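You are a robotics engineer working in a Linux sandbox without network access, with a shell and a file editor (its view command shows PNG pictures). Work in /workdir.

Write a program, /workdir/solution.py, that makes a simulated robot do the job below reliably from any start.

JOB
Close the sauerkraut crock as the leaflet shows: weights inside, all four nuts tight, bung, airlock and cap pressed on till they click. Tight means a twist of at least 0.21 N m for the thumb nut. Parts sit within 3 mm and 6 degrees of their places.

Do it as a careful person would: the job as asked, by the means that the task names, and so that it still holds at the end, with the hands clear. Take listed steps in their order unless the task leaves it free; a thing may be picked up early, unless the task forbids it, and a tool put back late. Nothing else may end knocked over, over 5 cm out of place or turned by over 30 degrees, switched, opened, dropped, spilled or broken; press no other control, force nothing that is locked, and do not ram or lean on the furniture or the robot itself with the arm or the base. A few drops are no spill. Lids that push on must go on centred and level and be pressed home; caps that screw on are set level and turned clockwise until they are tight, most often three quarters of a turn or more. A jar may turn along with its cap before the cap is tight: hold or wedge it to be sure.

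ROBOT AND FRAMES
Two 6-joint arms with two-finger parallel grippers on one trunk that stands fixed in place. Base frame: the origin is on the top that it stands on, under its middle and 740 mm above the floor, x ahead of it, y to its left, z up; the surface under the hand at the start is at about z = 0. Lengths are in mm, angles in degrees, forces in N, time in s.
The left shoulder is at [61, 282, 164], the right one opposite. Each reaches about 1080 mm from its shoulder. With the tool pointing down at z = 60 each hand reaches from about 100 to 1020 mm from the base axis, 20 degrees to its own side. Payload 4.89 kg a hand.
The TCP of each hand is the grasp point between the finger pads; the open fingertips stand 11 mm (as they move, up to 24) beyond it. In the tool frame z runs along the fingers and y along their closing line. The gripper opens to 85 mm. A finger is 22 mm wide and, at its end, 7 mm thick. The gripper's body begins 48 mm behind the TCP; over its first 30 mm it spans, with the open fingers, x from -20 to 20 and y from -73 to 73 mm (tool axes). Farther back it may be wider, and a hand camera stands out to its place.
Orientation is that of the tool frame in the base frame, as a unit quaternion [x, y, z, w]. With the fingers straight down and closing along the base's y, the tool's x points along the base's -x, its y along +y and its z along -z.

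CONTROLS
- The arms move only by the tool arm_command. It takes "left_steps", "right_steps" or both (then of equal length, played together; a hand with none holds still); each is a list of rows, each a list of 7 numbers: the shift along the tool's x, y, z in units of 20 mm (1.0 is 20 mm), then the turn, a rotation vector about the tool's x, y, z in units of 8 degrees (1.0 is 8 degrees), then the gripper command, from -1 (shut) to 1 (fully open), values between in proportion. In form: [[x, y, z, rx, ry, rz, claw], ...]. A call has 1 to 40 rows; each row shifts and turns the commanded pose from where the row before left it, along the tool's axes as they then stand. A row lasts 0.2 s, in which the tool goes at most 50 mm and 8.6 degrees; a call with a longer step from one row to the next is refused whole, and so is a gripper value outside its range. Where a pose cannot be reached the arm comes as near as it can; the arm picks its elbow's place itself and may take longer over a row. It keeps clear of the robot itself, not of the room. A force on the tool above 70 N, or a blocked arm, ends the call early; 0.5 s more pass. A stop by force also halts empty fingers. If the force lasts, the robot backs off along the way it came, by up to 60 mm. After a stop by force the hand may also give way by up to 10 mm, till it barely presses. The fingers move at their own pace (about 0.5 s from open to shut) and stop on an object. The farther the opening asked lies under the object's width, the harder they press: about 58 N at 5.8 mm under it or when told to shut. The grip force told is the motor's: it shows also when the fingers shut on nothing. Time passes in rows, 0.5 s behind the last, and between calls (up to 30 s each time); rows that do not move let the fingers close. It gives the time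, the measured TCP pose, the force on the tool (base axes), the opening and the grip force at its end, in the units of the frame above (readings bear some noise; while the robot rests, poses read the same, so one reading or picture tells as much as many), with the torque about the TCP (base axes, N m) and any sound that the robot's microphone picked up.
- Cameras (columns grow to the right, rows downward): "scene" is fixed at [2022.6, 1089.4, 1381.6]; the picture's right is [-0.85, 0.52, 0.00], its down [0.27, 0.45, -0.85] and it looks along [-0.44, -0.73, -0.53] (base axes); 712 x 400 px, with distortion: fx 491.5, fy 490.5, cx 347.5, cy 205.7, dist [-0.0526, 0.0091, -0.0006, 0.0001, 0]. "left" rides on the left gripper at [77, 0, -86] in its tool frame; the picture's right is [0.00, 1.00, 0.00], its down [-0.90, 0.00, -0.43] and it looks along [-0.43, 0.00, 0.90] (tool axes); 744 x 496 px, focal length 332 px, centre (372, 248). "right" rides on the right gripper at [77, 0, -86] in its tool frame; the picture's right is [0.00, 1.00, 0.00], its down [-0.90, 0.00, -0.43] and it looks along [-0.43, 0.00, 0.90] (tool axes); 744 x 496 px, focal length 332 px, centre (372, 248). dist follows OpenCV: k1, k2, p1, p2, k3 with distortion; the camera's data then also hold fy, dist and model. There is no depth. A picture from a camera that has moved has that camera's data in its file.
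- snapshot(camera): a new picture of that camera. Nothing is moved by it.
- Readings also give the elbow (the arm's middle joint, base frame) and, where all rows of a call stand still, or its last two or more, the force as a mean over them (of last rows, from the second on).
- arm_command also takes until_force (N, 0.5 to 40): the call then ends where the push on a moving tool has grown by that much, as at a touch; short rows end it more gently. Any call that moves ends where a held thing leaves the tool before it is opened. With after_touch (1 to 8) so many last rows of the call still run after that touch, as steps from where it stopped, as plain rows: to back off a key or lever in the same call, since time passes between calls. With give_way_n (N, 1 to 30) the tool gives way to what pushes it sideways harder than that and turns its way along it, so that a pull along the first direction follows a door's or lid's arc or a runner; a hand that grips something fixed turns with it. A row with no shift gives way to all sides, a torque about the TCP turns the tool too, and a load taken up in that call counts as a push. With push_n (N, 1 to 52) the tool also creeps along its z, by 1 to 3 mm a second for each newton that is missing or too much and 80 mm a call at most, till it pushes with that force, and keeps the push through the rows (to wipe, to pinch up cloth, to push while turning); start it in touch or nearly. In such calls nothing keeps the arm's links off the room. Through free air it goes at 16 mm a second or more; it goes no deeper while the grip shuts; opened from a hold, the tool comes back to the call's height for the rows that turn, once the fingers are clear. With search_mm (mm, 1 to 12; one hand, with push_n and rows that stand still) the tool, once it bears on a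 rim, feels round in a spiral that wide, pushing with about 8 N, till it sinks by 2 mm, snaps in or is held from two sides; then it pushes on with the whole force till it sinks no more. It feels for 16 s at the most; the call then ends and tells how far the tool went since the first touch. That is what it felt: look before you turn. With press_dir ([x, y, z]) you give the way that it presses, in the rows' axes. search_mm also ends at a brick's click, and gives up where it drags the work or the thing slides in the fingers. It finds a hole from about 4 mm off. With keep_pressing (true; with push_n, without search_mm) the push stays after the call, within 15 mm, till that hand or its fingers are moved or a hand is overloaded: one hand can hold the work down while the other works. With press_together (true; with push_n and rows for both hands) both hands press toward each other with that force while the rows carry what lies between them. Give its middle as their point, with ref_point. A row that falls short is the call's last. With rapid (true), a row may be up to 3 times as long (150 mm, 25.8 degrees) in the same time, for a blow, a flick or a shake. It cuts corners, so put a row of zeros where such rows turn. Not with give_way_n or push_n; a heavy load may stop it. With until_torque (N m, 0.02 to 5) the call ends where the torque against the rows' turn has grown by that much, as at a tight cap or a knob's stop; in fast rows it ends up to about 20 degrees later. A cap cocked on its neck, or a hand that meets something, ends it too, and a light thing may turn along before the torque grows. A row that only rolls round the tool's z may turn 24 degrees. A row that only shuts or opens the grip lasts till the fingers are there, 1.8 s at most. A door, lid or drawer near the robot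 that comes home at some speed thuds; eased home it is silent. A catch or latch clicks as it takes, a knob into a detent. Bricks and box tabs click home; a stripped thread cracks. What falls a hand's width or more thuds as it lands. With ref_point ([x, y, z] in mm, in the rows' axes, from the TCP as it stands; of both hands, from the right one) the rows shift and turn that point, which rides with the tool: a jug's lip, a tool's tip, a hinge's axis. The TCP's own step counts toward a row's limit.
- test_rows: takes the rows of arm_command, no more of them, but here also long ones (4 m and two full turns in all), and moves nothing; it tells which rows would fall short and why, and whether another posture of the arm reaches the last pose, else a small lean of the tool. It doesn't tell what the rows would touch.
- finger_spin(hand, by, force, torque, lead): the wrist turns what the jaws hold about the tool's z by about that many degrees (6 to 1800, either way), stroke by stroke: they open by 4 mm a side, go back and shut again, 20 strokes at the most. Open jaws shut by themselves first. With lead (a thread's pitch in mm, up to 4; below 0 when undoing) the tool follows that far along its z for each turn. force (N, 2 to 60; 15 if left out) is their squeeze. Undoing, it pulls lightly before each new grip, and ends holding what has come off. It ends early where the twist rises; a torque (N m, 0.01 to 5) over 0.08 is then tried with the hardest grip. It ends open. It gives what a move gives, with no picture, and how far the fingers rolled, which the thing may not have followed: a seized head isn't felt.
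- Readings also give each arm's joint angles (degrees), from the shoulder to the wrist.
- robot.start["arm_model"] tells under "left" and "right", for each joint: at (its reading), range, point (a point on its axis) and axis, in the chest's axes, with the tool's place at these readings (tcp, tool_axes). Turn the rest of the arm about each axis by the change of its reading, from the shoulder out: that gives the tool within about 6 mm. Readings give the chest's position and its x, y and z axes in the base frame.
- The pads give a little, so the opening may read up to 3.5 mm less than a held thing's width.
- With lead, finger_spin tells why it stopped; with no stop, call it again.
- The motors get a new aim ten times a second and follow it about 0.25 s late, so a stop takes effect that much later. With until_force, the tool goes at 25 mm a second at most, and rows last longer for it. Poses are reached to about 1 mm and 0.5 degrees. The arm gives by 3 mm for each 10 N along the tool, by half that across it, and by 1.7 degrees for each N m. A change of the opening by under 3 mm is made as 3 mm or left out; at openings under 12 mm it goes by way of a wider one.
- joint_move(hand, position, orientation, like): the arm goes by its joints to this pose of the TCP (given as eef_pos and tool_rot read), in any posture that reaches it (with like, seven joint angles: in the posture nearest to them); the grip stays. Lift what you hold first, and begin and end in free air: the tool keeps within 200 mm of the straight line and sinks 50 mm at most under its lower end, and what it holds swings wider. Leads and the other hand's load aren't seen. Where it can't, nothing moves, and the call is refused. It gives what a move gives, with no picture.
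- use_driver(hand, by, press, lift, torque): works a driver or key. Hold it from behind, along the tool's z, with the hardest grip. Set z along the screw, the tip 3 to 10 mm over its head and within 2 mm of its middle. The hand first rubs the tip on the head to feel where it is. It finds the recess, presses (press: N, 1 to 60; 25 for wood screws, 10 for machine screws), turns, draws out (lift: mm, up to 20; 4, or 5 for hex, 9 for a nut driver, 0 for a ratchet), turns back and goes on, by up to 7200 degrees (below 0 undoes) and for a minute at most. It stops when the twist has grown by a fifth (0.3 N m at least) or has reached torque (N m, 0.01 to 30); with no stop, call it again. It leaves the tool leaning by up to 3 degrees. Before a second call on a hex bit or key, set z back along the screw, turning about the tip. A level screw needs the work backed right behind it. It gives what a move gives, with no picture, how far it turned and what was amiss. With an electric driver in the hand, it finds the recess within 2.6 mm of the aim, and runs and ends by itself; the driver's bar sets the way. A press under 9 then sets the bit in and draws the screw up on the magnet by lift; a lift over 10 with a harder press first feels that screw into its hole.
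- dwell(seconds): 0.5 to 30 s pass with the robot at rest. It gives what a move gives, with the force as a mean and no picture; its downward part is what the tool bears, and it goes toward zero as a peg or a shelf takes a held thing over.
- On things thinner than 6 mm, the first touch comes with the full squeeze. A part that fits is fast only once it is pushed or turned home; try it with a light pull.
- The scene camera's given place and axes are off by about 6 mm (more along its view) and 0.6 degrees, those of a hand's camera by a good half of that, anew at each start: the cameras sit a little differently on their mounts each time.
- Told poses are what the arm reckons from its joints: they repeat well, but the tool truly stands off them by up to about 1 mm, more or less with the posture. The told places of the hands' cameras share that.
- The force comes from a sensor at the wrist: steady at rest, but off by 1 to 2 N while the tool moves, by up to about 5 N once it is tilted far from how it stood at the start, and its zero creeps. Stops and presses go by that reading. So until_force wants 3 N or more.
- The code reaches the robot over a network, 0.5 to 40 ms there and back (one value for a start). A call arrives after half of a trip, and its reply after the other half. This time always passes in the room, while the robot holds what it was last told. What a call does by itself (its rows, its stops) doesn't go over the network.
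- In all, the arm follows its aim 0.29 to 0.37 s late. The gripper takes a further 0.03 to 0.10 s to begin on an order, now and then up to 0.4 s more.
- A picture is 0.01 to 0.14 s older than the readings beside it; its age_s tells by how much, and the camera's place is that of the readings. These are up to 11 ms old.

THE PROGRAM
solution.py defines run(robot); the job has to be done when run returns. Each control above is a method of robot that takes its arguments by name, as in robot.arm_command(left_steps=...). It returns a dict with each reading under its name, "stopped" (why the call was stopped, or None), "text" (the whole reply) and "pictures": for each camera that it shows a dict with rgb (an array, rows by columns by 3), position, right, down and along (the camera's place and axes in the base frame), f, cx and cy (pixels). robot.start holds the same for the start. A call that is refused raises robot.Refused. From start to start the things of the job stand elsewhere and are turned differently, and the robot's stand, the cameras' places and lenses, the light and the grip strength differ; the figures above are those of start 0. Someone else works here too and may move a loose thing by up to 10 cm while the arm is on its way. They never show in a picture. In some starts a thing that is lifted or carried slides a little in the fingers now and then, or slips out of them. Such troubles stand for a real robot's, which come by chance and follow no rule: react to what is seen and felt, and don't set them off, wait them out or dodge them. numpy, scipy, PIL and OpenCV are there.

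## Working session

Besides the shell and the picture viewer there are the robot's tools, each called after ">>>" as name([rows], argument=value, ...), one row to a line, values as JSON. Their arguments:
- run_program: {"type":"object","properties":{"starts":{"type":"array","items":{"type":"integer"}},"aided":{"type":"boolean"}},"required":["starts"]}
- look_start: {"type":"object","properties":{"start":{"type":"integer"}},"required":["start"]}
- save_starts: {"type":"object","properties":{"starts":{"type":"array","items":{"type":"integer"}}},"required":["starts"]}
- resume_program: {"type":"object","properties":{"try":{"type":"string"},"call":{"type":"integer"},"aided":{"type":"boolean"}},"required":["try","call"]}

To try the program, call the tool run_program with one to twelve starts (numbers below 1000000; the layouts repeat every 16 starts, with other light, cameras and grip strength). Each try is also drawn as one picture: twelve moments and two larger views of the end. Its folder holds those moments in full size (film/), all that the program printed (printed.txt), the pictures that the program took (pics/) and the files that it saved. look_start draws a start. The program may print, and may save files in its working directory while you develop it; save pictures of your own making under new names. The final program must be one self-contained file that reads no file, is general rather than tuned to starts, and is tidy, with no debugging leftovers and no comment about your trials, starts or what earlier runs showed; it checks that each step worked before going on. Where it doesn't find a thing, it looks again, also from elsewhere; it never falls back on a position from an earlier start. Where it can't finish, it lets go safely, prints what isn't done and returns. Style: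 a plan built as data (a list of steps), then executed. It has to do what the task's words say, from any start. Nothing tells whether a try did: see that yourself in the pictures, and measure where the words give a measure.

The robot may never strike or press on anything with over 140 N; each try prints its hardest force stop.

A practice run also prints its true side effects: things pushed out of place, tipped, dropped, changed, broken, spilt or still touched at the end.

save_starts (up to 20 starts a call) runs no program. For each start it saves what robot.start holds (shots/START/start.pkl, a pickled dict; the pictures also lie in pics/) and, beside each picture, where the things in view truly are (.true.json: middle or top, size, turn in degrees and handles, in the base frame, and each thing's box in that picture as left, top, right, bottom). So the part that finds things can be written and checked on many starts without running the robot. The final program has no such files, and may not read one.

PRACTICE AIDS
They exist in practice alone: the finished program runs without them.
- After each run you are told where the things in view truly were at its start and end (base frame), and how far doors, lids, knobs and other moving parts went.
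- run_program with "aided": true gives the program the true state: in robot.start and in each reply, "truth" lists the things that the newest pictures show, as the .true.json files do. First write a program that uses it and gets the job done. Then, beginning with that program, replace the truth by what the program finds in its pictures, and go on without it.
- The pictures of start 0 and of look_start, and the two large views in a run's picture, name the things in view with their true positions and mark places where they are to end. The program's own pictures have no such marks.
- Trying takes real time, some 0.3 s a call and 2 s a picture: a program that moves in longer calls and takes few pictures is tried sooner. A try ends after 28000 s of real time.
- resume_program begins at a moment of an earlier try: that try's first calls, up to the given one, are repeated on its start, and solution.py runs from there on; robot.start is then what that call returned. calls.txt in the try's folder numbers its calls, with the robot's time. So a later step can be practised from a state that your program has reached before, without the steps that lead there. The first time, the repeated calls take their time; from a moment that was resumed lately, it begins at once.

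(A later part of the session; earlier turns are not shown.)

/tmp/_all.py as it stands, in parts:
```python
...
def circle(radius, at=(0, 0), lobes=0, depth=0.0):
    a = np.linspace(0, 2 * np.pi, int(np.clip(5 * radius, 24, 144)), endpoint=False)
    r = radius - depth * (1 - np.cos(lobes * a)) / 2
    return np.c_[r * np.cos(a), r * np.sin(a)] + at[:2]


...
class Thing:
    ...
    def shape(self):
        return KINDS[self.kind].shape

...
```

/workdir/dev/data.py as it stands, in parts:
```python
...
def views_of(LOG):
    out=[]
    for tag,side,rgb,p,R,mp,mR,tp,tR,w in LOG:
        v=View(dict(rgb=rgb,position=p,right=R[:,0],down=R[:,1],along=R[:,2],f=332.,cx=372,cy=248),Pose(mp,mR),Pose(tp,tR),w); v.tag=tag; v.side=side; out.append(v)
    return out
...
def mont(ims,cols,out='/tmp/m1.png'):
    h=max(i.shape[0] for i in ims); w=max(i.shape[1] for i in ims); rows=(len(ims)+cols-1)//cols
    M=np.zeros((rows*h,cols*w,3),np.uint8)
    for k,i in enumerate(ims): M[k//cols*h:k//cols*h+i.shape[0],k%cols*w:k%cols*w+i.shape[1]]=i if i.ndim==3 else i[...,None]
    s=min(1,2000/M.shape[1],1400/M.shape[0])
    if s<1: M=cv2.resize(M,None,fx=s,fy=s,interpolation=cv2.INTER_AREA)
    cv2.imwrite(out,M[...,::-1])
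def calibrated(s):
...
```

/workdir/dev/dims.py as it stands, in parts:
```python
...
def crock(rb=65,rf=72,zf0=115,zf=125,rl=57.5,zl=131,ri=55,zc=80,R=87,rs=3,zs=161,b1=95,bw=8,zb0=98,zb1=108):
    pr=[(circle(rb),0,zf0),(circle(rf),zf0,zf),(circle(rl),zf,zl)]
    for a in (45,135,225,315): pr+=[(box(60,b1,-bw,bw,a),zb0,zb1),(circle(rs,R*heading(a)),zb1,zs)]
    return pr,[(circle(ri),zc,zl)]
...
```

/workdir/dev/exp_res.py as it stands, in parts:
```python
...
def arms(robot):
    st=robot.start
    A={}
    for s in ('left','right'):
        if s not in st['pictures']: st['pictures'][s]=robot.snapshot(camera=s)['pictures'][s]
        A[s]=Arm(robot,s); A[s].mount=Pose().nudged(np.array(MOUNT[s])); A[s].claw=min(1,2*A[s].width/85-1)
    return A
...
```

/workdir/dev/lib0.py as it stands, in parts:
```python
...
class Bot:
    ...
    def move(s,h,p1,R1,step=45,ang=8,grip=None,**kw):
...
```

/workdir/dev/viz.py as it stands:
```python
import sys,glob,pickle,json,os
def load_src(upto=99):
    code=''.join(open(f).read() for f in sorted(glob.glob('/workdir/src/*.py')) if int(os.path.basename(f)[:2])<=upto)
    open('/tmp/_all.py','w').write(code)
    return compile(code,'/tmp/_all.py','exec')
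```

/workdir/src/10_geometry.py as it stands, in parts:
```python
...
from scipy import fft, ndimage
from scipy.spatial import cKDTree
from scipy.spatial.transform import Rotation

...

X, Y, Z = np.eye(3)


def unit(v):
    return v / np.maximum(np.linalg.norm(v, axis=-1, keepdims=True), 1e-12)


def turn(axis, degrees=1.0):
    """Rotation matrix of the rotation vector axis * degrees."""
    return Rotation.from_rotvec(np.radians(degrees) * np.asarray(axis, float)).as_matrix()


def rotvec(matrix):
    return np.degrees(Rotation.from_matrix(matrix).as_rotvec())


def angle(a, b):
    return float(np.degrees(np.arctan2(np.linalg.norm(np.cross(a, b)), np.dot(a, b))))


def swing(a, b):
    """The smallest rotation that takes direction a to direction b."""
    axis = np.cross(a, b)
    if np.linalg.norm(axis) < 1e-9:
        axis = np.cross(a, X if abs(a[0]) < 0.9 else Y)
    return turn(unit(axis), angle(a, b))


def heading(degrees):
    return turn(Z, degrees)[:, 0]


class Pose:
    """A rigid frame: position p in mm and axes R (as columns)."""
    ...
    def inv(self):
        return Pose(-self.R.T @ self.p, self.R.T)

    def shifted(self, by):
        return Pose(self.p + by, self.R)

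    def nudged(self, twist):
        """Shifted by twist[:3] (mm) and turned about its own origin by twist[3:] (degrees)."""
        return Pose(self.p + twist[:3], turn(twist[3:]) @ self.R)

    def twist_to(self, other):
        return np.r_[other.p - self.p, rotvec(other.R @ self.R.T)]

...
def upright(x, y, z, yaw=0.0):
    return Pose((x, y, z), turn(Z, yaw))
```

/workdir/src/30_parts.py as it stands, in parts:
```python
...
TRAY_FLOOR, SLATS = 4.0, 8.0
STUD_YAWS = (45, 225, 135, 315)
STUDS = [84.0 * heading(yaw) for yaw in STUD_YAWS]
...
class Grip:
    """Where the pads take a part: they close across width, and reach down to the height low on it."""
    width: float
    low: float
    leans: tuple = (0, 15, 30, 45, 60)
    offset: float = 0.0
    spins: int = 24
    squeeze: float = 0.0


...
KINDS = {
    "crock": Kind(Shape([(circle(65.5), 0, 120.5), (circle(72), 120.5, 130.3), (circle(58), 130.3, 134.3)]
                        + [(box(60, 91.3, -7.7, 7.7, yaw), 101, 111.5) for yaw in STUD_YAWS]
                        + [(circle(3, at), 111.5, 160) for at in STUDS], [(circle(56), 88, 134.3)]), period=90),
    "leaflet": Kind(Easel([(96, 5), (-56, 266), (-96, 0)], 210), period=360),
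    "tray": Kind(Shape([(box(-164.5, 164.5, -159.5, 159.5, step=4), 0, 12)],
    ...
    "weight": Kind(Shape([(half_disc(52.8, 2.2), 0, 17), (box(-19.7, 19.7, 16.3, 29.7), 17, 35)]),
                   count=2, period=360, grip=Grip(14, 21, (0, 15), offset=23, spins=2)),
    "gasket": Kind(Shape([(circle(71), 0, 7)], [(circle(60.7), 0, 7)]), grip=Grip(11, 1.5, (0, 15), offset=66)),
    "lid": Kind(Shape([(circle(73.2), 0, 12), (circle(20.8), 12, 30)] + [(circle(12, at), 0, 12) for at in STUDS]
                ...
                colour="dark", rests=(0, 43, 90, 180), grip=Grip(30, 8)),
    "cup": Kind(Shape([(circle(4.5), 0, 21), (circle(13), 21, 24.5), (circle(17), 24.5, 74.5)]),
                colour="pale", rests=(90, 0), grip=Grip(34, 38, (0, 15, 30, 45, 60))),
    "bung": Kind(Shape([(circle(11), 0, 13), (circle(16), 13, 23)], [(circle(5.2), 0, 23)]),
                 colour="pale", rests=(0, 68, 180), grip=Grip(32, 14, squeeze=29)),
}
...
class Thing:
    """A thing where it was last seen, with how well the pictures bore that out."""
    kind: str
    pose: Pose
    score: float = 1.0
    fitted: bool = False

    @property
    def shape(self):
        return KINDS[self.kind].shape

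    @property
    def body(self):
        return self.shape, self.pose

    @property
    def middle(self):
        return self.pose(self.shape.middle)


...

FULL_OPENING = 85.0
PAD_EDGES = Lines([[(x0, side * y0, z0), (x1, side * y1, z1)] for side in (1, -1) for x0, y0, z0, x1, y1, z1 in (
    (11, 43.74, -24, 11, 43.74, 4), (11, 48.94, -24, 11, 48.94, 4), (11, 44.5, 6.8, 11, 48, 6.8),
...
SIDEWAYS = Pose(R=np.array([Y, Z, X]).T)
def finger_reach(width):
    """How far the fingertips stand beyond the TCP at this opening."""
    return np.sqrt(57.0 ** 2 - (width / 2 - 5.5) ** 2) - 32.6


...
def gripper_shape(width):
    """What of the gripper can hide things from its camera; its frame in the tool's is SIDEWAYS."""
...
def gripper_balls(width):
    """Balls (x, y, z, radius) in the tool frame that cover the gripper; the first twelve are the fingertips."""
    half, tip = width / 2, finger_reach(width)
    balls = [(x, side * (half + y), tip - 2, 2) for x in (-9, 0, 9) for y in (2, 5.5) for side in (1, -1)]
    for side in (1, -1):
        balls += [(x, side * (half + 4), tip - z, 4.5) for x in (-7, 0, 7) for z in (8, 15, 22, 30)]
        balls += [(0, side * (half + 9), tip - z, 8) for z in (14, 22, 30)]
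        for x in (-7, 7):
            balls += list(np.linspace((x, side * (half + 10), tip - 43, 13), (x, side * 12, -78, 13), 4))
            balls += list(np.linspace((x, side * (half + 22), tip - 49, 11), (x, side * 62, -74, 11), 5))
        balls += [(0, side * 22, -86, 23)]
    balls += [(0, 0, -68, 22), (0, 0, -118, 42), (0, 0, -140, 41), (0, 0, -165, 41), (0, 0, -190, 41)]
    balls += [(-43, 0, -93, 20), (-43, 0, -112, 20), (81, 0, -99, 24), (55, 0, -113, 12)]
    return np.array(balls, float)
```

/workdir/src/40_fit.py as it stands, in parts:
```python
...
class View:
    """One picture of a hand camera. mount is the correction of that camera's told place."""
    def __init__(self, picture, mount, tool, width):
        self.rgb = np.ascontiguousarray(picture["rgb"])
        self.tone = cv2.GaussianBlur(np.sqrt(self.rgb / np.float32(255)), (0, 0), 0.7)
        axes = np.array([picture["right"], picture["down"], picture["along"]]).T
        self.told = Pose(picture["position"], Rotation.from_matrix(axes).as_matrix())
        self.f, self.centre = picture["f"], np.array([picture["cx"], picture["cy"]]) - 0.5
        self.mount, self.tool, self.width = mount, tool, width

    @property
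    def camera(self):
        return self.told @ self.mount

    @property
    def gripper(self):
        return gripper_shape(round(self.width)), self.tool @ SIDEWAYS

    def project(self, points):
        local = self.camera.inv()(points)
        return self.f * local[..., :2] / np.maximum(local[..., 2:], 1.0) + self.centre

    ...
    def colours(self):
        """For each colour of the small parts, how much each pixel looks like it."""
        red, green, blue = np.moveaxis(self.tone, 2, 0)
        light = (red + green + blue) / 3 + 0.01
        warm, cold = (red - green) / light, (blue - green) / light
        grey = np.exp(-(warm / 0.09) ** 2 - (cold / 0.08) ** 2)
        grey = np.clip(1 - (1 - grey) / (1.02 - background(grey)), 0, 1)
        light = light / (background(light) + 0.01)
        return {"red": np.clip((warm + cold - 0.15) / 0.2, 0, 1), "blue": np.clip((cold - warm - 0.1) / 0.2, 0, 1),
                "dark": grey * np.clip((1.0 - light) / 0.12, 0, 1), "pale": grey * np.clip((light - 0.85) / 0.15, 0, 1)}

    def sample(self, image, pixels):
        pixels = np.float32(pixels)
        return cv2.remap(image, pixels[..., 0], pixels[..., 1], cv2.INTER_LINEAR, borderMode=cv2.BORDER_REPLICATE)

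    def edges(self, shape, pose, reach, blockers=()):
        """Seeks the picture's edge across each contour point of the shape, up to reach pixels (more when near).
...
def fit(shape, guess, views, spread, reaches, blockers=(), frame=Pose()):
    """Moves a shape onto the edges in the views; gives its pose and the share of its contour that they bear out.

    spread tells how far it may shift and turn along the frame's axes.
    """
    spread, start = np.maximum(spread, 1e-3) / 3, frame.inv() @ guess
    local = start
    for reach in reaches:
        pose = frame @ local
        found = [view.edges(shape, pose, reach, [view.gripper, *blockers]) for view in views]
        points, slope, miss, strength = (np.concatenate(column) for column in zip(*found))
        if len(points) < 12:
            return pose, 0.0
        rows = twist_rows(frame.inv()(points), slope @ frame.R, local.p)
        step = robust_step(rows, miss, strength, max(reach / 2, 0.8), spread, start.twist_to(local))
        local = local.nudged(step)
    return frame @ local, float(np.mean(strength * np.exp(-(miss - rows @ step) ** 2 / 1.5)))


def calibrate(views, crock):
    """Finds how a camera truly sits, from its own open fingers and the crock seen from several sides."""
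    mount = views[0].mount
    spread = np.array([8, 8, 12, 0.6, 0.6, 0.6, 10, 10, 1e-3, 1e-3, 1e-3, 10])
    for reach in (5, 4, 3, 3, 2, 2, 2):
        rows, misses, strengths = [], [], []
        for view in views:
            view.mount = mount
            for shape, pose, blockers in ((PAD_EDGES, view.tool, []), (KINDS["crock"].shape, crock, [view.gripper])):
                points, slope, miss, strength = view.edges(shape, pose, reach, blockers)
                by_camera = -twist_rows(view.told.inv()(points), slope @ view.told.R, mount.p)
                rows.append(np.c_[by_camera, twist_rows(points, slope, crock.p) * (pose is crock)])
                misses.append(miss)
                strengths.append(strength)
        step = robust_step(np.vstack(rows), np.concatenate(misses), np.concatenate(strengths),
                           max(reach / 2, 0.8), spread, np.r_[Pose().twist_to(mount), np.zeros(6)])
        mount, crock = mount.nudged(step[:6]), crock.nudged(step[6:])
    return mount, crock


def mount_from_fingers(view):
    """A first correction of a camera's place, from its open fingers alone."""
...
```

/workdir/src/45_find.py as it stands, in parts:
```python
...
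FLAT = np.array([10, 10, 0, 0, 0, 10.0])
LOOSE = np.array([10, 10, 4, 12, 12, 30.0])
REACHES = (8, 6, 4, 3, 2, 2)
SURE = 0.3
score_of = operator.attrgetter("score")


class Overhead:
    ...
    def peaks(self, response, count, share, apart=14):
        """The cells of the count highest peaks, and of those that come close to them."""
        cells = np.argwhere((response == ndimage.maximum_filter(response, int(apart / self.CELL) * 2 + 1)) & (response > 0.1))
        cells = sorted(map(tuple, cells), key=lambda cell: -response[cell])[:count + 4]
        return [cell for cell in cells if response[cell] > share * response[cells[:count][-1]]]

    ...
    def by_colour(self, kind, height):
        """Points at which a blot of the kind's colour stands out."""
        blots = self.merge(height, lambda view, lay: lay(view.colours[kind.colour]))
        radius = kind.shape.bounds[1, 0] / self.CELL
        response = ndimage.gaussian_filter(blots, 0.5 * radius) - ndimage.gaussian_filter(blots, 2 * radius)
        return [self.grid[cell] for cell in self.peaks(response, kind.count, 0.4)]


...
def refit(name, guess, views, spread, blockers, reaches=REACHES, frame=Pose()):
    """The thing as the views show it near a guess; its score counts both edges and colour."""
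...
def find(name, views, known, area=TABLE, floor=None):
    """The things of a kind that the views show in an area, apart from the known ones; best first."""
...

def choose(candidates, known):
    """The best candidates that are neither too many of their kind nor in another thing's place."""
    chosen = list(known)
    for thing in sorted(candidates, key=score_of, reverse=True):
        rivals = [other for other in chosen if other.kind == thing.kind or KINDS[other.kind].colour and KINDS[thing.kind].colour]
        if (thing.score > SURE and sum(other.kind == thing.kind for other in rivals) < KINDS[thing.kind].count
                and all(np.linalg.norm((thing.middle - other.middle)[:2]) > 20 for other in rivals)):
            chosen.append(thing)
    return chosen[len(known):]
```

```bash
cd /workdir; export OMP_NUM_THREADS=1; python3 - <<'E'
s=open('src/45_find.py').read()
s=s.replace("radius = kind.shape.bounds[1, 0] / self.CELL","radius = np.ptp(kind.shape.bounds, axis=0).max() / 2 / self.CELL")
s=s.replace("self.peaks(response, kind.count, 0.4)","self.peaks(response, kind.count, 0.25)")
s=s.replace("SURE = 0.3","SURE = 0.25")
open('src/45_find.py','w').write(s)
s=open('src/40_fit.py').read()
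s=s.replace("grey = np.exp(-(warm / 0.09) ** 2 - (cold / 0.08) ** 2)","grey = np.exp(-((warm - 0.015) / 0.09) ** 2 - ((cold + 0.005) / 0.09) ** 2)")
open('src/40_fit.py','w').write(s)
E
(python3 dev/t_find.py 0 1 2 3 4 5 6 7 > /tmp/f0.txt 2>&1 &  python3 dev/t_find.py 8 9 10 11 12 13 14 15 > /tmp/f1.txt 2>&1; wait); cat /tmp/f0.txt /tmp/f1.txt | sed 's/crock.*|lid[^|]*//'
```

```text
0 |cap 0.78 (0.34)|float 0.76|nut 0.79 0.77 0.74 0.73 (0.35)|cup 0.46 (0.32)|bung 0.79 (0.34) 21s
1 |cap 0.75 (0.09)|float 0.79|nut 0.81 0.80 0.74 0.56 (0.25)|cup 0.68 (0.32)|bung 0.72 (0.32) 20s
2 |cap 0.63 (0.27)|float 0.57|nut 0.75 0.74 0.63 0.62 (0.33)|cup 0.53 !![-19.1  15.3  -0. ] yaw0 tilt90/90 (0.35)|bung 0.62 (0.30) 24s
3 |cap 0.69 (0.34)|float 0.65|nut 0.65 0.62 0.57 0.56 (0.36)|cup 0.58 (0.35)|bung 0.60 (0.30) 21s
4 |cap 0.75 (0.35)|float 0.80|nut 0.80 0.70 0.65 0.63 (0.52)|cup 0.63 (0.32)|bung 0.68 (0.29) 19s
5 |cap 0.84 (0.25)|float 0.77|nut 0.78 0.74 0.73 0.69 (0.19)|cup 0.49 (0.35)|bung 0.69 (0.53) 19s
6 |cap 0.76 (0.37)|float 0.63|nut 0.80 0.75 0.72 0.63 (0.15)|cup 0.43 (0.39)|bung 0.69 (0.33) 21s
7 |cap 0.58 (0.47)|float 0.67|nut 0.66 0.64 0.62 0.59 (0.26)|cup 0.30 (0.24)|bung 0.76 (0.29) 17s
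8 |cap 0.68 (0.39)|float 0.72|nut 0.80 0.77 0.75 0.70 (0.43)|cup 0.60 (0.43)|bung 0.75 (0.34) 19s
9 |cap 0.83 (0.38)|float 0.81|nut 0.71 0.70 0.68 0.65 (0.38)|cup 0.64 (0.28)|bung 0.78 (0.51) 20s
10 |cap 0.62 (0.34)|float 0.75|nut 0.67 0.67 0.62 0.60 (0.48)|cup 0.42 (0.31)|bung 0.70 (0.51) 21s
11 |cap 0.89 (0.33)|float 0.87|nut 0.82 0.80 0.80 0.77 (0.33)|cup 0.61 (0.39)|bung 0.77 (0.36) 21s
12 |cap 0.84 (0.46)|float 0.72|nut 0.80 0.74 0.71 0.66 (0.36)|cup 0.54 (0.24)|bung 0.84 (0.34) 20s
13 |cap 0.70 (0.26)|float 0.63|nut 0.88 0.75 0.73 0.64 (0.29)|cup 0.44 (0.43)|bung 0.41 !![-10.   10.1   2.5] yaw0 tilt68/0 (0.39) 19s
14 |cap 0.83 (0.66)|float 0.77|nut 0.79 0.78 0.74 0.63 (0.50)|cup 0.57 (0.41)|bung 0.69 (0.39) 18s
15 |cap 0.64 (0.36)|float 0.70|nut 0.78 0.73 0.68 0.66 (0.37)|cup 0.40 (0.29)|bung 0.68 (0.37) 18s
```

```bash
cd /workdir; export OMP_NUM_THREADS=1; df -h /workdir | tail -1; du -sh runs; cat runs/014_start0/printed.txt | cut -c1-330 | grep -v "^\[" | head -50; cat > /tmp/a.py <<'E'
import os; os.environ['UPTO']='45'
exec(open('/workdir/dev/data.py').read())
L=pickle.load(open('/workdir/runs/014_start0/log.pkl','rb')); V=views_of(L)
print([v.tag for v in V])
W=[v for v in V if v.tag.split()[1] in('hover','after','pre')]
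mont([v.rgb[60:460,150:600] for v in W],4)
E
python3 /tmp/a.py
```

```text
/dev/vda        252G  2.3G   79G   3% /
728M	runs
bung [445.01 201.95   4.  ] [ 0. -0.  1.] 0.807193766719319
down: t=245.5 p=[445.5 202.1  41.3] w=44.4 gf=0.1 F=[0.2 0.  0. ] T=[0.01, 0.03, 0.0]
shut: t=246.7 p=[445.4 202.1  41.7] w=29.5 gf=8.1 F=[-0.1 -0.4  0.3] T=[0.06, -0.01, 0.0]
in hand [-1.12 -0.08  1.83  0.    0.18  0.01] 0.519577174433168
lid [520.97  49.68 137.  ] 89.16677120669765 0.5517924354926351
touch: t=254.9 p=[520.3  50.  201.1] w=31.9 gf=18.0 F=[-0.2 -0.1 -0.3] T=[0.03, -0.02, -0.01] stopped in row 5 (left hand): the force on the tool changed by as much as was asked; the commanded pose now lies on the row's line, as far along as the tool got
foot [521.35  49.77 161.85]
push 150.9: t=257.3 p=[520.6  50.1 190.1] w=31.9 gf=17.6 F=[-1.9  0.4 24.8] T=[0.08, 0.1, -0.01]
push 150.8: t=259.1 p=[520.7  50.1 190. ] w=31.9 gf=17.6 F=[-6.6  3.1 47.1] T=[0.18, 0.28, -0.01]
    crock lid [521.0, 50.0, 152.0] 89.0 0 [137.0, 167.0]
    rubber bung [521.0, 50.0, 167.0] 4.0 0 [155.0, 178.0]
    crock lid [521.0, 50.0, 152.0] 89.0 0 [137.0, 167.0]
    rubber bung [521.0, 50.0, 167.0] 4.0 0 [155.0, 178.0]
cup [497.39 326.28  21.  ] [ 0.91  0.41 -0.  ] 0.5787989000122049
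cup [497.75 326.43  21.  ] [ 0.91  0.42 -0.  ] 0.5677431478053773
down: t=273.8 p=[553.2 351.9  29.5] w=49.9 gf=0.1 F=[-0.2  1.1 -0.5] T=[-0.05, -0.01, 0.11]
shut: t=275.4 p=[553.3 352.   29.6] w=33.1 gf=57.3 F=[-0.1  0.9 -0.5] T=[-0.04, 0.01, 0.08]
in hand [ 0.32  0.1   0.08 -0.02  1.72  0.05] 0.8085126557860611
lid [519.89  49.55 137.  ] 89.22714245839894 0.4520837351158627
touch: t=286.8 p=[525.7  58.5 221.1] w=33.1 gf=57.8 F=[-0.2  1.6  1.2] T=[-0.16, -0.04, 0.09] stopped in row 7 (left hand): the force on the tool changed by as much as was asked; the commanded pose now lies on the row's line, as far along as the tool got
foot [520.61  49.89 160.4 ]
push 157.9: t=288.7 p=[525.5  58.5 218.5] w=33.1 gf=58.2 F=[-3.6 -1.2 24.9] T=[-0.06, -0.01, 0.01] heard: snap, snap
push 157.7: t=290.5 p=[525.7  58.7 218.2] w=33.1 gf=57.8 F=[-8.1 -0.6 46.7] T=[-0.3, 0.32, -0.07]
    crock lid [521.0, 50.0, 152.0] 89.0 0 [137.0, 167.0]
    rubber bung [521.0, 50.0, 166.0] 4.0 0 [154.0, 177.0]
    airlock cup [521.0, 50.0, 195.0] 71.0 1 [157.0, 232.0]
    crock lid [521.0, 50.0, 152.0] 89.0 0 [137.0, 167.0]
    rubber bung [521.0, 50.0, 166.0] 4.0 0 [154.0, 177.0]
    airlock cup [521.0, 50.0, 195.0] 71.0 0 [157.0, 232.0]
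float [444.63 422.96   4.  ] [-0.  0.  1.] 0.8785157411427464
down: t=304.0 p=[445.1 423.   52.3] w=36.0 gf=0.0 F=[-0.1  0.1 -0.1] T=[0.0, 0.01, -0.02]
shut: t=305.1 p=[445.1 422.9  52.4] w=22.1 gf=58.1 F=[0.1 0.  0.4] T=[0.03, 0.0, -0.01]
in hand [-0.7  -0.    1.75  0.1   1.23  0.  ] 0.7823076056629606
lid [519.97  50.51 137.  ] 89.36026287376971 0.45520706063974686
cup [521.04  50.27 157.  ] 0.6976211277643436
touch: t=313.9 p=[518.2  50.5 256. ] w=22.1 gf=57.6 F=[ 0.2 -0.2  0.6] T=[0.05, 0.04, 0.0] stopped in row 9 (left hand): the force on the tool changed by as much as was asked; the commanded pose now lies on the row's line, as far along as the tool got
foot [519.2   50.59 206.12]
open: t=315.0 p=[518.2  50.5 255.9] w=30.5 gf=0.1 F=[0.4 0.  0.4] T=[0.03, 0.06, -0.01]
    airlock float [519.0, 50.0, 211.0] -125.0 0 [195.0, 226.0]
    airlock cup [521.0, 50.0, 195.0] 71.0 0 [157.0, 232.0]
cap [646.97 380.7    4.  ] [0. 0. 1.] 0.9147442258241048
down: t=324.2 p=[647.  380.9  28.7] w=54.0 gf=0.0 F=[-0.4 -0.3 -0.1] T=[0.06, -0.04, 0.0]
shut: t=325.8 p=[647.  380.9  28.9] w=40.8 gf=57.8 F=[-0.5 -0.4 -0.1] T=[0.09, -0.05, 0.01]
in hand [-0.46 -0.09 -0.57 -0.04 -0.18  0.01] 0.7724864051594245
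lid [520.36  50.48 137.  ] 89.19106068884636 0.46159322756782284
cup [521.29  50.24 157.  ] 0.7207757585074435
touch: t=334.3 p=[520.6  50.9 248.7] w=40.3 gf=55.0 F=[ 0.6 -0.6  0.9] T=[0.08, 0.08, 0.0] stopped in row 6 (left hand): the force on the tool changed by as much as was asked; the commanded pose now lies on the row's line, as far along as the tool got
foot [521.16  50.76 224.38]
push 222.8: t=336.1 p=[520.8  50.5 247.1] w=40.3 gf=54.9 F=[-1.3  0.3 26.3] T=[0.08, 0.07, 0.02] heard: snap
push 209.2: t=338.0 p=[521.4  50.6 233.5] w=40.3 gf=52.4 F=[-0.7 -0.6 34.8] T=[0.05, -0.03, 0.03]
['bung pre', 'bung hover', 'bung touch', 'bung pushed', 'bung after', 'cup top', 'cup pre', 'cup hover', 'cup low', 'cup touch', 'cup pushed', 'cup after', 'float pre', 'float hover', 'cup fit', 'float low', 'float touch', 'float after', 'cap pre', 'cap hover', 'cup fit', 'cap low', 'cap touch', 'cap pushed', 'cap after']
```

View /tmp/m1.png

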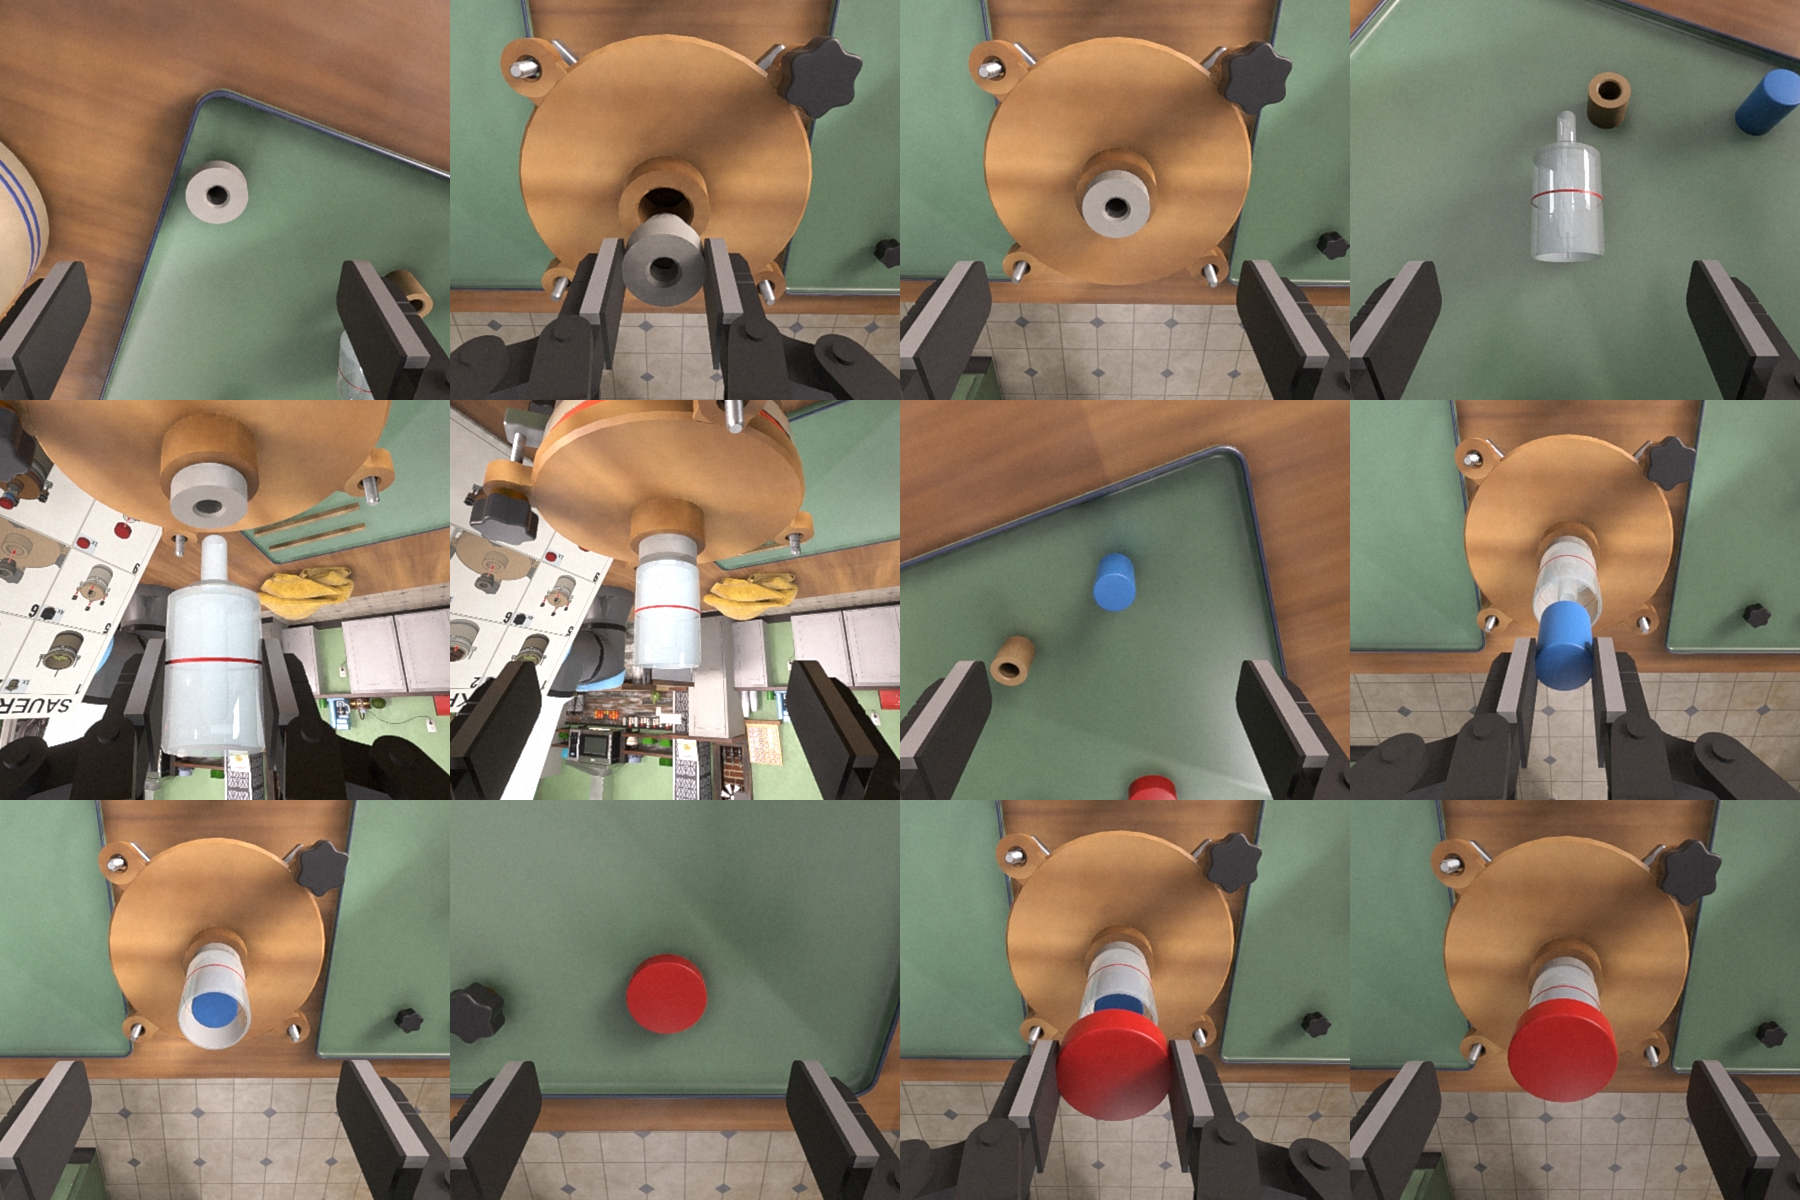

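```bash
cd /workdir; grep -h "spin" runs/011_start0/printed.txt | cut -c1-330 | head -14; grep -h "spin\|search" runs/010_start0/printed.txt | cut -c1-400; grep -h "stopped" runs/012_start0/printed.txt | cut -c1-400 | head -5; cat dev/exp3.py | tail -25; cat dev/exp_res.py; head -5 runs/014_start0/calls.txt; python3 -c "
import pickle; s=pickle.load(open('shots/0/start.pkl','rb')); print(s.keys()); print(s['text'][:1500])"
```

```text
spin: t=300.1 p=[461.6 109.9 179.8] w=43.7 gf=0.1 F=[-0.4  0.6 -0.1] T=[-0.07, -0.03, -0.02] fingers rolled: 867.0 strokes: 7 stopped: the twist at the wrist rose to the torque asked for
spin: t=383.8 p=[584.   -7.1 203.6] w=43.2 gf=0.0 F=[-0.6 -0.3  0.3] T=[0.04, -0.07, -0.02] fingers rolled: 1080.0 strokes: 7
spin: t=412.7 p=[585.6  -7.3 201.1] w=0.0 gf=46.3 F=[-0.5 -0.8 -0.3] T=[0.13, -0.06, -0.02] heard: thud fingers rolled: 180.0 strokes: 2 stopped: the grip shut on nothing
spin: t=414.9 p=[585.6  -7.3 201.1] w=0.0 gf=47.1 F=[-0.3 -0.3 -0.1] T=[0.06, -0.03, -0.02] fingers rolled: 0.0 strokes: 0 stopped: the jaws are shut, and hold nothing
search: t=136.3 p=[462.3 109.8 187.6] w=29.5 gf=57.8 F=[ 1.1 -3.5  1.2] T=[0.06, 0.03, 0.02] the left tool went since the first touch: [-0.8, 0.6, 0.0] stopped in row 3 (left hand): it sank and bears again, or is held from two sides; the commanded pose is now the measured one
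spin: t=187.0 p=[462.3 109.7 184.8] w=44.4 gf=0.1 F=[-0.5  0.  -0.1] T=[0.02, -0.05, -0.02] fingers rolled: 720.0 strokes: 6
spin: t=237.1 p=[462.3 110.1 183. ] w=44.4 gf=0.0 F=[ 0.2 -0.2  0. ] T=[0.06, 0.02, -0.01] fingers rolled: 720.0 strokes: 6
touch: t=255.1 p=[579.7 -10.6 188. ] w=28.8 gf=57.4 F=[-0.8  0.1  0.3] T=[0.07, -0.06, 0.03] stopped in row 5 (left hand): the force on the tool changed by as much as was asked; the commanded pose now lies on the row's line, as far along as the tool got
down: t=339.6 p=[653.1  -3.1  80.5] w=40.3 gf=0.1 F=[ 0.7 -0.1  0.3] T=[0.01, 0.08, -0.01] stopped in row 2 (left hand): the force on the tool changed by as much as was asked; the commanded pose now lies on the row's line, as far along as the tool got
touch: t=351.2 p=[460.1 -10.1 184.5] w=0.0 gf=42.6 F=[ 0.1 -0.2  0.7] T=[0.01, 0.0, 0.0] stopped in row 6 (left hand): the force on the tool changed by as much as was asked; the commanded pose now lies on the row's line, as far along as the tool got
rolled: t=380.5 p=[460.5  -9.9 184.6] w=0.0 gf=46.3 F=[0.1 0.1 0.5] T=[-0.01, 0.02, -0.02] stopped in row 3 (left hand): the held thing left the tool; the commanded pose is now the measured one
rolled: t=386.4 p=[460.8  -9.7 184.4] w=0.0 gf=46.2 F=[-0.2  0.   0.2] T=[0.01, -0.03, -0.01] stopped in row 3 (left hand): the held thing left the tool; the commanded pose is now the measured one
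        travel(a,(part@hold).shifted(20*Z),260 if k>1 else 90); a.glide(part@hold,10,until_force=6); note(a,'down')
        a.grip(0); note(a,'shut'); a.glide(a.pose.shifted(40*Z),15)
        stud=crock(studs()[k])
        travel(a,(upright(*stud[:2],180,0)@hold),260)
        v=look(a,'nut hover')
        held,sc=max((fit(SHAPES['nut'],v.tool@hold.inv()@upright(0,0,0,y),[v],np.array([3,1,3,1,5,20]),(6,4,3,2,2),frame=v.tool) for y in (-20,0,20)),key=lambda r:r[1]); print('in hand',hold.inv().twist_to(v.tool.inv()@held),sc)
        lid,sc=fit(SHAPES['lid'],crock@upright(0,0,137),[v],FLAT,(6,4,3,2,2),[(SHAPES['nut'],held)]); print('lid',lid.p,lid.yaw,sc)
        c,sc=fit(SHAPES['crock'],crock,[v],FLAT,(6,4,3,2,2),[(SHAPES['nut'],held),(SHAPES['lid'],lid)]); print('crock',c.p,c.yaw,sc)
        stud=lid(studs()[k]); print(stud,c(studs()[k]))
        a.glide(upright(*stud[:2],165,0)@hold,10)
        a.glide(upright(*stud[:2],145,0)@hold,4,until_force=5); note(a,'touch'); print('foot',(a.measured@hold.inv()).p)
        look(a,'touch')
        if k==1:
            spin(by=1620,lead=1.0,torque=0.05)
        else:
            roll(a.q[5]+165,until_torque=0.15); note(a,'first'); a.grip(40); tr(robot,'nut','kraut')
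            for i in range(4): stroke(0 if k==2 else 27,until_torque=0.15); tr(robot,'nut','kraut')
        where[k]=a.pose
        a.glide(a.pose.shifted(50*Z)); a.grip(85)
    for torque in (0.1,0.3,0.3):
        for k in range(4):
            a.grip(42); travel(a,Pose((*where[k].p[:2],149+9+finger_reach(30)),tool((0,0,0),0).R),215)
            spin(by=900,lead=1.0,torque=torque)
    a.glide(a.pose.shifted(80*Z)); a.grip(85); look(a,'end')
    print('total',time.time()-T0)
MOUNT={'left':[2.51,-3.22,9.01,0.32,0.09,0.25],'right':[0.33,-0.13,-2.59,-0.14,0.36,-0.11]}
def arms(robot):
    st=robot.start
    A={}
    for s in ('left','right'):
        if s not in st['pictures']: st['pictures'][s]=robot.snapshot(camera=s)['pictures'][s]
        A[s]=Arm(robot,s); A[s].mount=Pose().nudged(np.array(MOUNT[s])); A[s].claw=min(1,2*A[s].width/85-1)
    return A
def tr(robot,*names):
    for t in robot.snapshot(camera='scene')['truth']:
        if any(n in t['name'] for n in names): print('   ',t['name'],t['centre'],t['yaw'],t.get('tilt'),t.get('foot_top_z'))
1 1.5 s arm_command
2 4.1 s arm_command
3 6.8 s arm_command
4 6.8 s snapshot
5 10.2 s arm_command
dict_keys(['stopped', 'text', 'time', 'left_eef_pos', 'left_tool_rot', 'left_ft_force', 'left_ft_torque', 'left_width', 'left_gripper_force', 'left_joint angles', 'left_elbow', 'right_eef_pos', 'right_tool_rot', 'right_ft_force', 'right_ft_torque', 'right_width', 'right_gripper_force', 'right_joint angles', 'right_elbow', 'chest position', 'chest axes', 'pictures', 'arm_model'])
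time: 0.0
left_eef_pos: [376.4, 289.1, 359.8]
left_tool_rot: [0.001, 1.0, 0.0, 0.0]
left_ft_force: [0.0, 0.0, 0.0]
left_ft_torque: [0.0, 0.0, 0.0]
left_width: 85.2
left_gripper_force: 0.1
left_joint angles: [-0.6, -24.1, 0.0, 106.8, 82.6, 90.0, -0.6]
left_elbow: [-112.9, 411.0, 551.9]
right_eef_pos: [556.5, -68.7, 311.3]
right_tool_rot: [0.002, 1.0, 0.0, 0.001]
right_ft_force: [0.0, 0.0, 0.0]
right_ft_torque: [0.0, 0.0, 0.0]
right_width: 85.2
right_gripper_force: 0.1
right_joint angles: [22.6, 13.9, 0.0, 79.6, 93.5, 90.0, 22.8]
right_elbow: [151.0, -373.9, 577.1]
chest position: [-0.1, 0.1, 164.0]
chest axes: [[1.0, -0.0004, 0.0], [0.0004, 1.0, 0.0], [0.0, 0.0, 1.0]]
```

```bash
cd /workdir; cat > src/50_arm.py <<'E'
# ---------------------------------------------------------------- the arms

DOWN = np.diag([-1.0, 1.0, -1.0])
JOINTS = [0, 1, 3, 4, 5, 6]
ROW_SHIFT, ROW_TURN = 40.0, 8.0


class Setback(Exception):
    """Something did not go as planned; the step may be tried again."""


def pointing(point, yaw=0.0, pitch=0.0):
    """A pose of the tool with its fingers down, pitched toward its camera."""
    return Pose(point, turn(Z, yaw) @ turn(Y, pitch) @ DOWN)


def line(start, goal, shift=ROW_SHIFT):
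    """The poses after each row of a straight move."""
    twist = start.twist_to(goal)
    count = 1 + int(max(np.linalg.norm(twist[:3]) / shift, np.linalg.norm(twist[3:]) / ROW_TURN))
    return [start.nudged(twist * (i + 1) / count) for i in range(count)]


def sweep(start, goal, extra):
    """The poses of a move that changes the tool's lean and roll evenly, rolling extra degrees more than needed."""
    leans = [swing(-Z, pose.axis) for pose in (start, goal)]
    rolls = [Pose(R=lean.T @ pose.R @ DOWN).yaw for lean, pose in zip(leans, (start, goal))]
    roll = wrap(rolls[1] - rolls[0])
    roll -= np.copysign(extra, roll)
    first, last = rotvec(leans[0]), rotvec(leans[1])
    count = 1 + int(max(np.linalg.norm(goal.p - start.p) / ROW_SHIFT,
                        (abs(roll) + np.linalg.norm(last - first)) / ROW_TURN))
    return [Pose(start.p + t * (goal.p - start.p), turn(first + t * (last - first)) @ turn(Z, rolls[0] + t * roll) @ DOWN)
            for t in np.arange(1, count + 1) / count]


class Chain:
    """Kinematics and bulk of one arm, from the model that the robot tells."""

    UPPER_ARM = 11

    def __init__(self, model, chest):
        self.at = np.array(model["at"])[JOINTS]
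        self.limits = np.array(model["range"])[JOINTS]
        self.points = chest(np.array(model["point"])[JOINTS])
        self.axes = unit(np.array(model["axis"])[JOINTS]) @ chest.R.T
        self.cross = np.cross(self.axes[:, None], -np.eye(3))
        self.tool = chest @ Pose(model["tcp"], Rotation.from_matrix(np.array(model["tool_axes"]).T).as_matrix())
        base, shoulder, elbow, wrist1, wrist2, flange = self.points
        inward, wrist3 = unit(shoulder - base), flange - 100 * self.tool.axis
        rods = [(1, shoulder, shoulder + 12 * inward, 60, 2), (1, shoulder, elbow + 131 * inward, 58, 9),
                (2, elbow, wrist1, 62, 11), (2, wrist1 - 15 * inward, wrist2, 60, 5),
                (3, wrist2 + 0.2 * (wrist2 - wrist3), wrist3, 58, 5),
                (4, wrist3 - 20 * self.tool.axis, wrist3 + 25 * self.tool.axis, 56, 3)]
        self.rods = [(link, np.linspace(a, b, count)) for link, a, b, _, count in rods]
        self.radii = np.concatenate([np.full(count, radius) for *_, radius, count in rods])

    def frames(self, q):
        a = np.radians(q - self.at)[:, None, None]
        turns = np.eye(3) + np.sin(a) * self.cross + (1 - np.cos(a)) * (self.cross @ self.cross)
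        return list(itertools.accumulate((Pose(p - R @ p, R) for p, R in zip(self.points, turns)), Pose.__matmul__))

    def balls(self, q):
        """Balls (x, y, z, radius) that cover the links, beginning with the upper arm."""
        frames = self.frames(q)
        return np.c_[np.vstack([frames[link](points) for link, points in self.rods]), self.radii]

    def solve(self, goal, q):
        """The joint angles nearest to q that put the tool at the goal, or None."""
        for _ in range(25):
            frames = self.frames(q)
            tool = frames[-1] @ self.tool
            miss = tool.twist_to(goal)
            if np.abs(miss).max() < 0.3:
                return q
            axes = np.array([frame.R @ axis for frame, axis in zip(frames, self.axes)])
            levers = tool.p - [frame(point) for frame, point in zip(frames, self.points)]
            rates = np.c_[np.radians(np.cross(axes, levers)), axes].T
            step = np.linalg.solve(rates.T @ rates + 1e-3 * np.eye(6), rates.T @ miss)
            q = q + step * min(1.0, 30 / np.abs(step).max())
        return None

    def allows(self, q, margin=0.0):
        """Whether the joints keep within their ranges, with neither elbow nor wrist stretched out."""
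        return (q is not None and (q > self.limits[:, 0] + margin).all() and (q < self.limits[:, 1] - margin).all()
                and q[2] > 15 + margin and abs(q[4] - 90) < 75 - margin)

    def posture(self, goal):
        """The arm's usual, elbow-up posture for this pose, or None."""
        plain = Pose(goal.p, swing(-Z, goal.axis) @ DOWN)
        q = self.solve(plain, np.array([10.0, 10.0, 110.0, 120.0, 90.0, 10.0]))
        if q is None:
            return None
        roll = rotvec(plain.R.T @ goal.R)[2] * np.sign(self.axes[5] @ self.tool.axis)
        q = np.r_[q[:5], wrap(q[5] + roll)]
        return q if self.allows(q, margin=10) else None


class Arm:
    """One arm with its gripper and camera. hold is the tool's pose in the frame of the part that it holds."""

    def __init__(self, robot, side):
        start = robot.start
        self.robot, self.side, self.sign = robot, side, 1 if side == "left" else -1
        self.chain = Chain(start["arm_model"][side], Pose(start["chest position"], np.array(start["chest axes"]).T))
        self.opening, self.mount, self.held, self.hold, self.snaps = FULL_OPENING, Pose(), None, None, 0
        self.take_in(start)
        self.camera = self.pose.inv() @ View(start["pictures"][side], self.mount, self.pose, self.width).told

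    def take_in(self, reply, aim=None):
        """Notes the readings of a reply, and tells why its call was stopped."""
        stopped = reply["stopped"] or ""
        self.measured = Pose(reply[self.side + "_eef_pos"], Rotation.from_quat(reply[self.side + "_tool_rot"]).as_matrix())
        on_aim = aim is not None and not stopped and np.abs(aim.twist_to(self.measured)).max() < 1.5
        self.pose = aim if on_aim else self.measured
        self.q = np.array(reply[self.side + "_joint angles"])[JOINTS]
        self.width = reply[self.side + "_width"]
        self.snaps += reply["text"].count("snap")
        if self.held and ("left the tool" in stopped or self.width < KINDS[self.held.kind].grip.width / 2
                          or reply[self.side + "_gripper_force"] < 2):
            lost, self.held = self.held, None
            raise Setback(f"the {lost.kind} slipped out of the fingers")
        return stopped

    def play(self, poses, **options):
        """Runs through the poses, one to a row, and tells why it was stopped."""
        claw = float(np.clip(2 * self.opening / FULL_OPENING - 1, -1, 1))
        for first in range(0, len(poses), 40):
            batch = poses[first:first + 40]
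            steps = [a.inv() @ b for a, b in zip([self.pose] + batch, batch)]
            rows = [[*(step.p / 20).tolist(), *(rotvec(step.R) / 8).tolist(), claw] for step in steps]
            stopped = self.take_in(self.robot.arm_command(**{self.side + "_steps": rows}, **options), batch[-1])
            if stopped:
                return stopped
        return ""

    def follow(self, poses):
        if self.play(poses) or np.linalg.norm(self.pose.p - poses[-1].p) > 8:
            raise Setback(f"the {self.side} arm was held up")

    def glide(self, goal, shift=20.0):
        self.follow(line(self.pose, goal, shift))

    def feel(self, goal, force, shift=5.0):
        """Goes slowly toward the goal, and tells whether it touched something on the way."""
        return bool(self.play(line(self.pose, goal, shift), until_force=force))

    def push(self, force, **options):
        """Presses straight down with this force."""
        self.play([self.pose] * 8, push_n=force, press_dir=(-self.pose.R[2]).tolist(), **options)

    def grip(self, opening):
        self.opening = opening
        self.play([self.pose])

    def spin(self, by, torque):
        """Screws the nut between the fingers down. Tells how far they rolled, and whether the torque was met."""
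        rolled = 0.0
        while by - rolled > 30:
            reply = self.robot.finger_spin(hand=self.side, by=min(by - rolled, 1800), lead=1.0, torque=torque)
            stopped = self.take_in(reply)
            stroke = float(re.search(r"fingers rolled:\s*(\S+)", reply["text"])[1])
            rolled += stroke
            if "torque asked" in stopped:
                return rolled, True
            if stopped or stroke < 1:
                raise Setback(f"the nut did not turn well ({stopped})")
        return rolled, False

    def look(self):
        view = View(self.robot.snapshot(camera=self.side)["pictures"][self.side], self.mount, None, self.width)
        self.pose = view.tool = view.told @ self.camera.inv()
        return view

    def gazing(self, point, azimuth, slant, distance):
        """The tool's pose at which the camera looks at a point from that side, slant degrees off the vertical."""
        R = pointing(point, azimuth + 180, angle(self.camera.axis, Z) - slant).R
        return Pose(point - R @ self.camera(distance * Z), R)

    @property
    def hand(self):
        """Balls in the tool's frame that cover the gripper and what it holds."""
        balls = gripper_balls(round(self.width))
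        return np.vstack([balls, load_balls(self.held, self.hold)]) if self.held else balls


E
cat > src/60_room.py <<'E'
# ---------------------------------------------------------------- planning moves

HOVER = 70.0
STEEPEST = 62.0


class Room:
    """What one arm has to keep clear of: the table, the things on it and the other arm."""

    def __init__(self, arm, other, things, ceiling):
        self.arm, self.ceiling, self.costs = arm, ceiling, {}
        self.tree = cKDTree(np.vstack([thing.pose(thing.shape.skin) for thing in things] + [np.zeros((1, 3))]))
        self.other = np.vstack([other.chain.balls(other.q), placed(other.hand[-8:], other.pose)])

    def gaps(self, balls):
        """How far each ball is from touching anything."""
        centres = balls[:, :3]
        things = self.tree.query(centres, distance_upper_bound=balls[:, 3].max() + 25)[0]
        other = (distance.cdist(centres, self.other[:, :3]) - self.other[:, 3]).min(1) - 20
        return np.minimum.reduce([things, other, centres[:, 2]]) - balls[:, 3]

    def posture_cost(self, q):
        """How awkward a posture is. The upper arm is bulky and its model rough, so it is only steered away."""
        if q is None:
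            return np.inf
        upper, lower = np.split(self.gaps(self.arm.chain.balls(q)), [Chain.UPPER_ARM])
        if lower.min() < 0:
            return np.inf
        return (max(0.0, 10 - upper.min()) / 15) ** 2 + (q[5] / 140) ** 4 + (30 / q[2]) ** 2

    def cost(self, pose, opening, way=Z, load=None):
        """How awkward it is to come to a pose along a way, and to leave again with a load; infinite if impossible."""
        key = np.round(np.r_[pose.p, 100 * pose.R.ravel(), 9 * way, opening]).tobytes()
        if key not in self.costs:
            self.costs[key] = self._cost(pose, gripper_balls(round(opening)), way, load)
        return self.costs[key]

    def _cost(self, pose, hand, way, load):
        tilt = angle(pose.axis, -Z)
        if tilt > STEEPEST:
            return np.inf
        shifts = [min(d, HOVER) * way + max(d - HOVER, 0) * Z for d in (0, 12, 25, 45, 70, 95, 120, 150)]
        gaps = np.array([self.gaps(placed(hand, pose.shifted(shift))) for shift in shifts]).min(0)
        if gaps.min() < 0 or load is not None and any(self.gaps(placed(load, pose.shifted(shift))).min() < 2 for shift in shifts[2:]):
            return np.inf
        return (tilt / 30) ** 2 + 0.3 * np.exp(-gaps / 3).sum() + self.posture_cost(self.arm.chain.posture(pose))

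    def raised(self, pose, extra=0.0):
        """The pose, lifted as far as needed to take the hand and its load above the ceiling."""
        balls = placed(self.arm.hand, pose)
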